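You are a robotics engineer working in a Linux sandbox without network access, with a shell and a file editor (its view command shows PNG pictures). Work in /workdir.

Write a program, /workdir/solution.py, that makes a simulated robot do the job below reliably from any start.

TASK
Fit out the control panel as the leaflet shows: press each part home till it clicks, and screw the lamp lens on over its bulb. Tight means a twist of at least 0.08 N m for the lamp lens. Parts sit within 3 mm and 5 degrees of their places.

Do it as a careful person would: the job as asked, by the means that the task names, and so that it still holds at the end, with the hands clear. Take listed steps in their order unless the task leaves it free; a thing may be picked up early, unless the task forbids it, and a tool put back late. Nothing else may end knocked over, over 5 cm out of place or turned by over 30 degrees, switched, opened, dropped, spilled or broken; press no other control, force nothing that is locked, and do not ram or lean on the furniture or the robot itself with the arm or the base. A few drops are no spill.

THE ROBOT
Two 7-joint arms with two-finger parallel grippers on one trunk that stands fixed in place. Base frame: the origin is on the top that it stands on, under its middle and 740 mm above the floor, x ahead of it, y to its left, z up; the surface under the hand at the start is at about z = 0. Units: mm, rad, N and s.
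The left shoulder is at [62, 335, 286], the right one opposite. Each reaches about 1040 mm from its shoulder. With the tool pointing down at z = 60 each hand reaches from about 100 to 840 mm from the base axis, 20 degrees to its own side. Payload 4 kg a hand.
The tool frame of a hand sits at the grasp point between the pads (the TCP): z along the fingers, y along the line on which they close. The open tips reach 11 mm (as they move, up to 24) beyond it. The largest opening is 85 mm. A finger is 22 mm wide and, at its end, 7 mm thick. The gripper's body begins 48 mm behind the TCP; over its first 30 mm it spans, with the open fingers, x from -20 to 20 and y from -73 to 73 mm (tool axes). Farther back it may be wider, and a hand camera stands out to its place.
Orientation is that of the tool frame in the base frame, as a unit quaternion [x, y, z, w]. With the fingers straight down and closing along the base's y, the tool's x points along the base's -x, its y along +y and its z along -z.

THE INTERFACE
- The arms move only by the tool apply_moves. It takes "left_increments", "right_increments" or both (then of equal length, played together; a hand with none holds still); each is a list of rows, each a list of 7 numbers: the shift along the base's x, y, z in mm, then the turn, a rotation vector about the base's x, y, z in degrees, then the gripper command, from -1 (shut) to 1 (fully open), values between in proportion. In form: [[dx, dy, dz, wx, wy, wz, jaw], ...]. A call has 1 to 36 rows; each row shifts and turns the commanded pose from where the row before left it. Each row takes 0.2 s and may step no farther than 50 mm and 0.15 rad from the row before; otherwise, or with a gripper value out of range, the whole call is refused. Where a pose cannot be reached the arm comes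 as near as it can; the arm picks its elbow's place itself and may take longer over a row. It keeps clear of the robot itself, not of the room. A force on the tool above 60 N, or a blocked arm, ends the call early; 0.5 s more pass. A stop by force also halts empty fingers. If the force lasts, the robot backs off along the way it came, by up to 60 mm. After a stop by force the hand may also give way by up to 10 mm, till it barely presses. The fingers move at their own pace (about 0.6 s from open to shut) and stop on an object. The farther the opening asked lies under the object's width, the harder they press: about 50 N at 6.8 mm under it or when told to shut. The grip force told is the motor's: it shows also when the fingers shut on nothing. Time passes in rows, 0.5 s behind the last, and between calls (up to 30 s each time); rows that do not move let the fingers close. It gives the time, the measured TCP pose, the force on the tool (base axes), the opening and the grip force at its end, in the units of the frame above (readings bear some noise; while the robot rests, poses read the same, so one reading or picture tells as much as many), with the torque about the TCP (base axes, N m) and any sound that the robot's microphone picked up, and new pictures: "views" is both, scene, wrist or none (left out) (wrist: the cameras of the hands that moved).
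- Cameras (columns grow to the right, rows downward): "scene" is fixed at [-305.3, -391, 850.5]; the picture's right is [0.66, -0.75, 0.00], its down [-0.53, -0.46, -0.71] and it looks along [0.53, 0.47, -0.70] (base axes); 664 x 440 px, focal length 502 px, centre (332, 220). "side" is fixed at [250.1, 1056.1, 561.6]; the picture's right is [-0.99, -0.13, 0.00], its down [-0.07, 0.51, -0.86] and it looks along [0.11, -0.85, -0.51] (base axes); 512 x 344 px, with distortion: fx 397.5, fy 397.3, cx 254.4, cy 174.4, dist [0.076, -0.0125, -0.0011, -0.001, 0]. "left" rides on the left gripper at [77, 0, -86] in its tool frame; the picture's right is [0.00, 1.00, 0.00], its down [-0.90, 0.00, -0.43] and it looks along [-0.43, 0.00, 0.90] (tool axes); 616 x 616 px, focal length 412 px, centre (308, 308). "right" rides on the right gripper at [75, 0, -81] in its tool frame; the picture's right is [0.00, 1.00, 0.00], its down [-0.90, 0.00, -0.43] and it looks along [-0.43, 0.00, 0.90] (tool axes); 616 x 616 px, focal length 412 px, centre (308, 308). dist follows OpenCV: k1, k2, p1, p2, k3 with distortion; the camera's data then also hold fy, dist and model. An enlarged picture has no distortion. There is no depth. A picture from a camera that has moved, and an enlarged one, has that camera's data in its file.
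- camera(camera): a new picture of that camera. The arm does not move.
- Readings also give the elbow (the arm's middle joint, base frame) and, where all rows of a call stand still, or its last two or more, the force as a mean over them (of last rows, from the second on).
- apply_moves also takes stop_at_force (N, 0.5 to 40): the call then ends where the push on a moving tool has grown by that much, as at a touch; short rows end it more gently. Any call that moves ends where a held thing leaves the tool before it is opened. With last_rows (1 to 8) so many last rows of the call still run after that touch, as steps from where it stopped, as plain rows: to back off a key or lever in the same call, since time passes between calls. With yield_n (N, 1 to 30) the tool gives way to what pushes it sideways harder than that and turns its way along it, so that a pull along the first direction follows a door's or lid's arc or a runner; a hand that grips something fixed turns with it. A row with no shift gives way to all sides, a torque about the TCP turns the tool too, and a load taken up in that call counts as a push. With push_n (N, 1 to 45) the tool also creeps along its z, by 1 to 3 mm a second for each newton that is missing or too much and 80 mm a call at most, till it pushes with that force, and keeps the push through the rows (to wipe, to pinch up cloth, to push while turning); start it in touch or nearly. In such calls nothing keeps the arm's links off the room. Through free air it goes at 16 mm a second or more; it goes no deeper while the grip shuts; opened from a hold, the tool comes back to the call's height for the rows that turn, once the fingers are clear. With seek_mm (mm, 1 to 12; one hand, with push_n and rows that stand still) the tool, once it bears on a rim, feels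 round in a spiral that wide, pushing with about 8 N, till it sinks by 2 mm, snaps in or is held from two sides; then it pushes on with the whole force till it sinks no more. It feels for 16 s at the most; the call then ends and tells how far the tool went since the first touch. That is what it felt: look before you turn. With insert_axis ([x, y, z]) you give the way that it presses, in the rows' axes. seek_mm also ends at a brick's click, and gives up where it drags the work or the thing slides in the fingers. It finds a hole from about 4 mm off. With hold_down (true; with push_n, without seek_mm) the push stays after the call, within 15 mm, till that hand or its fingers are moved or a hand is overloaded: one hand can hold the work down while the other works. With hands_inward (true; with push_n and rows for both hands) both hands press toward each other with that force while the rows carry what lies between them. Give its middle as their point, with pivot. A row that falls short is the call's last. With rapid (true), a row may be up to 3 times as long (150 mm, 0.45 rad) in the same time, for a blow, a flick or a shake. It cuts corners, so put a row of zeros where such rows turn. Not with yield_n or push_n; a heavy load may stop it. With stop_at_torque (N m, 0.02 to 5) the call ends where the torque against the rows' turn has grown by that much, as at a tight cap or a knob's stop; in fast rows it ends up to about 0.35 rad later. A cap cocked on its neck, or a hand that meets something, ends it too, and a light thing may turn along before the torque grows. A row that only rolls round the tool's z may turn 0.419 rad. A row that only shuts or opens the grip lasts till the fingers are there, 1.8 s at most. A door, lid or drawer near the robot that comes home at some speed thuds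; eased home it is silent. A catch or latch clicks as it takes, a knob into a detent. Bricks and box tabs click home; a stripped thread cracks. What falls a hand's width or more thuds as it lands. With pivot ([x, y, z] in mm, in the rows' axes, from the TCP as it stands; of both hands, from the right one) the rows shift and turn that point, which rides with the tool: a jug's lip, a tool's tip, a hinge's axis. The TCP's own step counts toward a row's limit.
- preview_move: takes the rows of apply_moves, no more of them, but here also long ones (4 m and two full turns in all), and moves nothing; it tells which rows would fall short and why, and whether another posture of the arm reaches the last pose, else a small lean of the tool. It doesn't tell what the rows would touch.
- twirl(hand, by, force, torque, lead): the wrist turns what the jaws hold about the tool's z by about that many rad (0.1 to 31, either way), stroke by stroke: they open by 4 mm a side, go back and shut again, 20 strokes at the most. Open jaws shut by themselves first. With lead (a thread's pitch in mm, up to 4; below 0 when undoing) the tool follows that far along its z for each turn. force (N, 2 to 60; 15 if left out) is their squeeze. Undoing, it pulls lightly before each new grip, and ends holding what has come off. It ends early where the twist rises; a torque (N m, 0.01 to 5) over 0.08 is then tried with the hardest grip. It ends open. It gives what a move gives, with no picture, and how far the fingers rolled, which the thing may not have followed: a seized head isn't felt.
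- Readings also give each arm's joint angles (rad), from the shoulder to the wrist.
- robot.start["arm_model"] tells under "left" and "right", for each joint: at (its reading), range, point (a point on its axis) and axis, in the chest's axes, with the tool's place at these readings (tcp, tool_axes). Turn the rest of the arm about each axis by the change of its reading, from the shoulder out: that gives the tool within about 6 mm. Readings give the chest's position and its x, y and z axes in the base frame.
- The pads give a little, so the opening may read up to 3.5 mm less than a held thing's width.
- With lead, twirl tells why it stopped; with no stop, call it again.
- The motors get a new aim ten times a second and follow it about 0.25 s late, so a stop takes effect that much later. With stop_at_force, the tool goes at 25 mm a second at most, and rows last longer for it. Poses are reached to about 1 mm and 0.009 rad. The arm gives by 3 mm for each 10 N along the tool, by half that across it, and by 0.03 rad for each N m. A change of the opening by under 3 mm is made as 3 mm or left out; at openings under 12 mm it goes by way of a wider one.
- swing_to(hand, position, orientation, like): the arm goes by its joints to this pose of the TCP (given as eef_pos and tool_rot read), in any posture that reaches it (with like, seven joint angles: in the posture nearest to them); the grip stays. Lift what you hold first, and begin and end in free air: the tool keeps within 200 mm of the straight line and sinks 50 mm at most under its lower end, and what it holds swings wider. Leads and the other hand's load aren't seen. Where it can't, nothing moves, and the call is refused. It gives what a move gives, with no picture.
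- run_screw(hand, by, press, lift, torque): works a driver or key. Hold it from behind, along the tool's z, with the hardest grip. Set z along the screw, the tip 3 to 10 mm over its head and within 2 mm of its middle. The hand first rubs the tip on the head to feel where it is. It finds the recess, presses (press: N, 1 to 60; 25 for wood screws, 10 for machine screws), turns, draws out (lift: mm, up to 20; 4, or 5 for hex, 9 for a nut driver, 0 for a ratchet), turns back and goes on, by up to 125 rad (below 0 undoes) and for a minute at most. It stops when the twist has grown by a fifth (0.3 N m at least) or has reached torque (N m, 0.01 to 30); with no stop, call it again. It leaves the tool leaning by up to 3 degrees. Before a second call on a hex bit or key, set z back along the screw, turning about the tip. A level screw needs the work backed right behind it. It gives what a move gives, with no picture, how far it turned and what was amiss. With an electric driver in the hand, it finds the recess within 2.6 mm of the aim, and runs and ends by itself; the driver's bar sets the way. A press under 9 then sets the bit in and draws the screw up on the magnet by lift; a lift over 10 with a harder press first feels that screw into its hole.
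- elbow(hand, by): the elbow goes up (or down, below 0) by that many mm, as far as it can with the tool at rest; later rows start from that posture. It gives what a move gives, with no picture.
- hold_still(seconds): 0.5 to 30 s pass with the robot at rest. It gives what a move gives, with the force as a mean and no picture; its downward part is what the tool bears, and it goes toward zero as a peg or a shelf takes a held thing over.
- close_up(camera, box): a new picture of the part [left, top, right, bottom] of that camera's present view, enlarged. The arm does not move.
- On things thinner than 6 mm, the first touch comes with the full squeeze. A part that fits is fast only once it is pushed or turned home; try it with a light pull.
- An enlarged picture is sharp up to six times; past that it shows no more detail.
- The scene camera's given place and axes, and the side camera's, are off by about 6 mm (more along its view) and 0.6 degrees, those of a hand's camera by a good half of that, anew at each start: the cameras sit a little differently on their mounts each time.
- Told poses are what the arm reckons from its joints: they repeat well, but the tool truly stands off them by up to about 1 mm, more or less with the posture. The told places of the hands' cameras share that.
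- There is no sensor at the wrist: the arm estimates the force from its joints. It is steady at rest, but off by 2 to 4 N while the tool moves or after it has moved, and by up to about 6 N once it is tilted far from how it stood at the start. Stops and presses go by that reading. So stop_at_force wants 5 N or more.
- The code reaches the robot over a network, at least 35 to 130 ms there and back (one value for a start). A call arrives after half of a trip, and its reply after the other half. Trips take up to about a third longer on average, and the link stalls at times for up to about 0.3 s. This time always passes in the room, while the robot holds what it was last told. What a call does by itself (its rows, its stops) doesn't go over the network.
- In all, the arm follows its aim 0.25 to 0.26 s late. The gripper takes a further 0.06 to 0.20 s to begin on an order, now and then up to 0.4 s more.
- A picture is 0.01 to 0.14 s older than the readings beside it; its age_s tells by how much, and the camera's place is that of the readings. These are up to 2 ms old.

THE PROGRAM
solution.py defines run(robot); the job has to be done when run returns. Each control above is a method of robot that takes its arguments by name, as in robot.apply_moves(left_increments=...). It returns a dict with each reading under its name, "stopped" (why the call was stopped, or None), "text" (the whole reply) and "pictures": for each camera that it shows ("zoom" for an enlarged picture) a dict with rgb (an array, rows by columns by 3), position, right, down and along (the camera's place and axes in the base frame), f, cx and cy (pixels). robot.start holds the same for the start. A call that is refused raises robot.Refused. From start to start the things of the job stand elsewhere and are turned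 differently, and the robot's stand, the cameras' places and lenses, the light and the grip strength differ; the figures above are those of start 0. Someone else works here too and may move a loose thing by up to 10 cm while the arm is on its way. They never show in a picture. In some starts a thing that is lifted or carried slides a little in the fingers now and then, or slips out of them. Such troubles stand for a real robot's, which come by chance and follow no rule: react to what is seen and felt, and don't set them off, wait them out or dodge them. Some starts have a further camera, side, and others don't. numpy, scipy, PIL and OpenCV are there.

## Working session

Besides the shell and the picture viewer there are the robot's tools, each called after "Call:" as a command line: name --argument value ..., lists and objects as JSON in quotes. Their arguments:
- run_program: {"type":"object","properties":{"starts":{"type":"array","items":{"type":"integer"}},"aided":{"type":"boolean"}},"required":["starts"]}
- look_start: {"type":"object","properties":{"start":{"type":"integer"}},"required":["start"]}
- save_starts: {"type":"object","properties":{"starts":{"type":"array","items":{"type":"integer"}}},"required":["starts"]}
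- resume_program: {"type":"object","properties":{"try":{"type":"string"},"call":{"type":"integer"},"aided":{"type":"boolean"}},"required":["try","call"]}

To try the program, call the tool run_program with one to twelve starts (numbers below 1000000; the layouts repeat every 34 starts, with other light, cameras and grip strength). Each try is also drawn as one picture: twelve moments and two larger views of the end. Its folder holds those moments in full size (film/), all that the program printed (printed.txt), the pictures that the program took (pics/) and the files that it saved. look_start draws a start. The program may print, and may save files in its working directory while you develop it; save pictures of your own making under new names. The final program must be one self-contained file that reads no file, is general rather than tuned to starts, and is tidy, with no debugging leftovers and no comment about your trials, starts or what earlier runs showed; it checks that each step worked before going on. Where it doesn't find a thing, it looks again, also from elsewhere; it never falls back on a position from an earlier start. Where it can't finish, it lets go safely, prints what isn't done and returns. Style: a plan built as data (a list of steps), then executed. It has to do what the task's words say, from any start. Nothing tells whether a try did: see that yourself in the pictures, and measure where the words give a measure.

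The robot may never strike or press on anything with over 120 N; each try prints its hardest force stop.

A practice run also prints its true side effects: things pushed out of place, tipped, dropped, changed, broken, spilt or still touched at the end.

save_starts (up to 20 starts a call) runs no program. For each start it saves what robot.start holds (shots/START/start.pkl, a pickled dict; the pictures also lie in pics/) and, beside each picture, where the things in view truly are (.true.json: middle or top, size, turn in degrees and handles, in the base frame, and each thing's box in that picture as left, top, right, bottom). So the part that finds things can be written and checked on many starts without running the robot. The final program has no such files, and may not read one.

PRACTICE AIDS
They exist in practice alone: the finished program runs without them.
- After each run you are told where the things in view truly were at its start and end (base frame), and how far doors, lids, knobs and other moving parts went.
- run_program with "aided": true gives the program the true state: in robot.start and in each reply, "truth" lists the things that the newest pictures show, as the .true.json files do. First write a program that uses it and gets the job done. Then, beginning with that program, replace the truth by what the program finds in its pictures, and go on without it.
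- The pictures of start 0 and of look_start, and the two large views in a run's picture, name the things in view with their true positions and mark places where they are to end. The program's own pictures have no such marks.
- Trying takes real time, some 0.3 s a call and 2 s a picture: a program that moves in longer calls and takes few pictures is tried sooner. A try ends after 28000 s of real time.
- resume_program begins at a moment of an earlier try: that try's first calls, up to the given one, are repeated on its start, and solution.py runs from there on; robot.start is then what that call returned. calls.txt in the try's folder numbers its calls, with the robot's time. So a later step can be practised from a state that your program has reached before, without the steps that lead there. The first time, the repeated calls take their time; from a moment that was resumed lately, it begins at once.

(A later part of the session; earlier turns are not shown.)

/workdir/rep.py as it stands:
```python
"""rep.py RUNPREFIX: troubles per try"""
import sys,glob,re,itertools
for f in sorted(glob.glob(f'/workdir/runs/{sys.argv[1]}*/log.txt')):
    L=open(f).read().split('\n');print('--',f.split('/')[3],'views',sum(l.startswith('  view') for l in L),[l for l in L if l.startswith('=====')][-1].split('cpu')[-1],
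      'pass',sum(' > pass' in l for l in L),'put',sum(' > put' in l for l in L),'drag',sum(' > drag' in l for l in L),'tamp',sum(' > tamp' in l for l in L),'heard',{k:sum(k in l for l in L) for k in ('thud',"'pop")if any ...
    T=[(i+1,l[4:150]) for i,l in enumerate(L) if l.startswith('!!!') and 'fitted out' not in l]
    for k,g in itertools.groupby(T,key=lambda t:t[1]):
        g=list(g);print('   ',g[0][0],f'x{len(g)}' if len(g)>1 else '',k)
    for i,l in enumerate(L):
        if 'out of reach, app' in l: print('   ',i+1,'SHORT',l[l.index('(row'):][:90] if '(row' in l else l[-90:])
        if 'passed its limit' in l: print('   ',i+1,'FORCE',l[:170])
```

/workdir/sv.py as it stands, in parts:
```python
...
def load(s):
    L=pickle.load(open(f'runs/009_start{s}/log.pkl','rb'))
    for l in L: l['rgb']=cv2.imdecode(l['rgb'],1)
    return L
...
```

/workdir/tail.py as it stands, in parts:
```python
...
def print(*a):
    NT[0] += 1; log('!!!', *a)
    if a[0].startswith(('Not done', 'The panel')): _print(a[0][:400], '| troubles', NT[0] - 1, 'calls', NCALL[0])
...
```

Call:
run_program --starts '[2,4,9,27]' --aided true

```text
start 2: the program crashed; ended at 2656 s after 1404 calls; force stops 0; side effects: cp black on the floor; picture: runs/023_start2/film.png
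truly, at the start (base frame, mm): porcelain fuse middle [450.0, 423.0, 12.0], turned 10.0 degrees; porcelain fuse middle [513.0, 278.0, 12.0], turned -124.0 degrees; porcelain fuse middle [422.0, 179.0, 13.0], turned 59.0 degrees; link plug middle [476.0, 63.0, 7.0], turned -108.0 degrees; link plug middle [156.0, 211.0, 7.0], turned 123.0 degrees; blue relay middle [194.0, -260.0, 11.0], turned 70.0 degrees; blue relay middle [246.0, -322.0, 11.0], turned -76.0 degrees; blue relay middle [132.0, -406.0, 11.0], turned -82.0 degrees; brake timer middle [101.0, -5.0, 22.0], turned -122.0 degrees; pilot bulb middle [282.0, -218.0, 7.0], turned -114.0 degrees; lamp lens middle [355.0, 159.0, 15.0], turned -107.0 degrees; green button head middle [161.0, 77.0, 8.0], turned -120.0 degrees; black button head middle [132.0, -267.0, 8.0], turned 80.0 degrees; red button head middle [178.0, -504.0, 12.0], turned 60.0 degrees; leaflet middle [604.0, -23.0, 133.0], turned -84.0 degrees; relay holder middle [330.0, -330.0, 9.0], turned -90.0 degrees
truly, at the end (base frame, mm): porcelain fuse middle [450.0, 423.0, 12.0], turned 10.0 degrees; porcelain fuse middle [513.0, 278.0, 12.0], turned -124.0 degrees; porcelain fuse middle [422.0, 179.0, 13.0], turned 59.0 degrees; link plug middle [476.0, 63.0, 7.0], turned -108.0 degrees; link plug middle [156.0, 211.0, 7.0], turned 123.0 degrees; blue relay middle [194.0, -260.0, 11.0], turned 70.0 degrees; blue relay middle [246.0, -322.0, 11.0], turned -76.0 degrees; blue relay middle [132.0, -406.0, 11.0], turned -82.0 degrees; brake timer middle [101.0, -5.0, 22.0], turned -122.0 degrees; pilot bulb middle [282.0, -218.0, 7.0], turned -114.0 degrees; lamp lens middle [355.0, 159.0, 15.0], turned -107.0 degrees; green button head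 middle [160.0, 41.0, 8.0], turned 130.0 degrees; red button head middle [244.0, -138.0, 42.0], turned -6.0 degrees; relay holder middle [330.0, -330.0, 9.0], turned -90.0 degrees; leaflet middle [604.0, -23.0, 133.0], turned -84.0 degrees; fuse holder middle [285.0, 290.0, 9.0], turned -90.0 degrees
call cap

start 4: the program ran to its end; ended at 1720 s after 924 calls; force stops 0; side effects: cp lens on the floor; picture: runs/023_start4/film.png
truly, at the start (base frame, mm): porcelain fuse middle [71.0, 195.0, 12.0], turned -42.0 degrees; porcelain fuse middle [437.0, 134.0, 12.0], turned 57.0 degrees; porcelain fuse middle [492.0, 251.0, 12.0], turned 45.0 degrees; link plug middle [178.0, 137.0, 7.0], turned -116.0 degrees; link plug middle [132.0, 92.0, 7.0], turned 14.0 degrees; blue relay middle [359.0, -505.0, 11.0], turned -92.0 degrees; blue relay middle [426.0, -378.0, 11.0], turned -49.0 degrees; blue relay middle [302.0, -264.0, 11.0], turned 66.0 degrees; brake timer middle [463.0, -463.0, 22.0], turned 91.0 degrees; pilot bulb middle [424.0, -301.0, 7.0], turned -125.0 degrees; lamp lens middle [219.0, 374.0, 15.0], turned -138.0 degrees; green button head middle [99.0, -82.0, 8.0], turned 75.0 degrees; black button head middle [213.0, -322.0, 8.0], turned -73.0 degrees; red button head middle [154.0, -459.0, 12.0], turned -5.0 degrees; leaflet middle [587.0, -145.0, 133.0], turned -95.0 degrees; relay holder middle [330.0, -380.0, 9.0], turned -90.0 degrees
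truly, at the end (base frame, mm): porcelain fuse middle [71.0, 195.0, 12.0], turned -42.0 degrees; porcelain fuse middle [437.0, 134.0, 12.0], turned 58.0 degrees; porcelain fuse middle [492.0, 251.0, 12.0], turned 45.0 degrees; link plug middle [178.0, 137.0, 7.0], turned -116.0 degrees; link plug middle [132.0, 92.0, 7.0], turned 14.0 degrees; blue relay middle [359.0, -505.0, 11.0], turned -92.0 degrees; blue relay middle [426.0, -378.0, 11.0], turned -49.0 degrees; blue relay middle [302.0, -264.0, 11.0], turned 66.0 degrees; brake timer middle [463.0, -463.0, 22.0], turned 91.0 degrees; lamp lens middle [-677.0, 557.0, -725.0], turned -78.0 degrees; green button head middle [244.0, -28.0, 38.0], turned 117.0 degrees; black button head middle [140.0, -29.0, 8.0], turned -158.0 degrees; red button head middle [244.0, -188.0, 42.0], turned 112.0 degrees; relay holder middle [330.0, -380.0, 9.0], turned -90.0 degrees
Not done: press in the black button (the black button won't go into its seat) | troubles 41 calls 912

start 9: the program crashed; ended at 2594 s after 1416 calls; force stops 0; side effects: cp black on the floor; picture: runs/023_start9/film.png
truly, at the start (base frame, mm): porcelain fuse middle [148.0, 269.0, 12.0], turned -130.0 degrees; porcelain fuse middle [331.0, 279.0, 12.0], turned -92.0 degrees; porcelain fuse middle [457.0, 199.0, 14.0], turned -22.0 degrees; link plug middle [160.0, 155.0, 7.0], turned 166.0 degrees; link plug middle [429.0, 445.0, 7.0], turned 75.0 degrees; blue relay middle [150.0, 7.0, 11.0], turned -96.0 degrees; blue relay middle [129.0, -66.0, 11.0], turned 81.0 degrees; blue relay middle [181.0, -59.0, 11.0], turned 76.0 degrees; brake timer middle [154.0, -295.0, 22.0], turned -104.0 degrees; pilot bulb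 middle [106.0, -168.0, 7.0], turned 74.0 degrees; lamp lens middle [52.0, 429.0, 15.0], turned 96.0 degrees; green button head middle [215.0, -177.0, 8.0], turned 85.0 degrees; black button head middle [440.0, -184.0, 8.0], turned -142.0 degrees; red button head middle [571.0, -256.0, 12.0], turned -65.0 degrees; leaflet middle [604.0, 141.0, 133.0], turned -87.0 degrees; relay holder middle [330.0, -230.0, 9.0], turned -90.0 degrees
truly, at the end (base frame, mm): porcelain fuse middle [148.0, 269.0, 12.0], turned -130.0 degrees; porcelain fuse middle [331.0, 279.0, 12.0], turned -92.0 degrees; porcelain fuse middle [457.0, 199.0, 14.0], turned -22.0 degrees; link plug middle [160.0, 155.0, 7.0], turned 166.0 degrees; link plug middle [429.0, 445.0, 7.0], turned 75.0 degrees; blue relay middle [150.0, 7.0, 11.0], turned -96.0 degrees; blue relay middle [129.0, -66.0, 11.0], turned 81.0 degrees; blue relay middle [181.0, -59.0, 11.0], turned 76.0 degrees; brake timer middle [154.0, -295.0, 22.0], turned -104.0 degrees; pilot bulb middle [106.0, -168.0, 7.0], turned 74.0 degrees; lamp lens middle [-18.0, 214.0, 15.0], turned -94.0 degrees; green button head middle [244.0, 122.0, 38.0], turned 153.0 degrees; black button head middle [381.0, -851.0, -727.0], turned 116.0 degrees; red button head middle [244.0, -38.0, 42.0], turned -35.0 degrees; fuse holder middle [288.0, 385.0, 9.0], turned -89.0 degrees
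call cap

start 27: the program ran to its end; ended at 704 s after 385 calls; force stops 0; side effects: none; picture: runs/023_start27/film.png
truly, at the start (base frame, mm): porcelain fuse middle [77.0, 136.0, 12.0], turned -124.0 degrees; porcelain fuse middle [141.0, 209.0, 12.0], turned -111.0 degrees; porcelain fuse middle [450.0, 359.0, 12.0], turned 38.0 degrees; link plug middle [189.0, 299.0, 7.0], turned 175.0 degrees; link plug middle [146.0, 142.0, 7.0], turned 36.0 degrees; blue relay middle [333.0, -206.0, 11.0], turned -141.0 degrees; blue relay middle [442.0, -298.0, 11.0], turned 160.0 degrees; blue relay middle [348.0, -467.0, 11.0], turned 125.0 degrees; brake timer middle [165.0, -477.0, 22.0], turned -18.0 degrees; pilot bulb middle [91.0, -104.0, 7.0], turned 157.0 degrees; lamp lens middle [365.0, 460.0, 15.0], turned 176.0 degrees; green button head middle [121.0, -277.0, 8.0], turned 4.0 degrees; black button head middle [228.0, -344.0, 8.0], turned -151.0 degrees; red button head middle [139.0, 38.0, 12.0], turned 175.0 degrees; leaflet middle [608.0, 75.0, 133.0], turned -88.0 degrees; relay holder middle [330.0, -330.0, 9.0], turned -90.0 degrees
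truly, at the end (base frame, mm): porcelain fuse middle [77.0, 136.0, 12.0], turned -124.0 degrees; porcelain fuse middle [141.0, 209.0, 12.0], turned -111.0 degrees; porcelain fuse middle [452.0, 360.0, 12.0], turned 35.0 degrees; link plug middle [189.0, 299.0, 7.0], turned 175.0 degrees; link plug middle [146.0, 142.0, 7.0], turned 36.0 degrees; blue relay middle [333.0, -206.0, 11.0], turned -141.0 degrees; blue relay middle [442.0, -298.0, 11.0], turned 160.0 degrees; blue relay middle [348.0, -467.0, 11.0], turned 125.0 degrees; brake timer middle [165.0, -477.0, 22.0], turned -19.0 degrees; pilot bulb middle [91.0, -104.0, 7.0], turned 157.0 degrees; lamp lens middle [365.0, 460.0, 15.0], turned 176.0 degrees; green button head middle [244.0, 22.0, 38.0], turned -42.0 degrees; black button head middle [244.0, -58.0, 38.0], turned 83.0 degrees; red button head middle [244.0, -138.0, 42.0], turned 146.0 degrees; relay holder middle [330.0, -330.0, 9.0], turned -90.0 degrees; fuse holder middle [281.0, 310.0, 9.0], turned -87.0 degrees
The panel is fitted out. | troubles 8 calls 382
```

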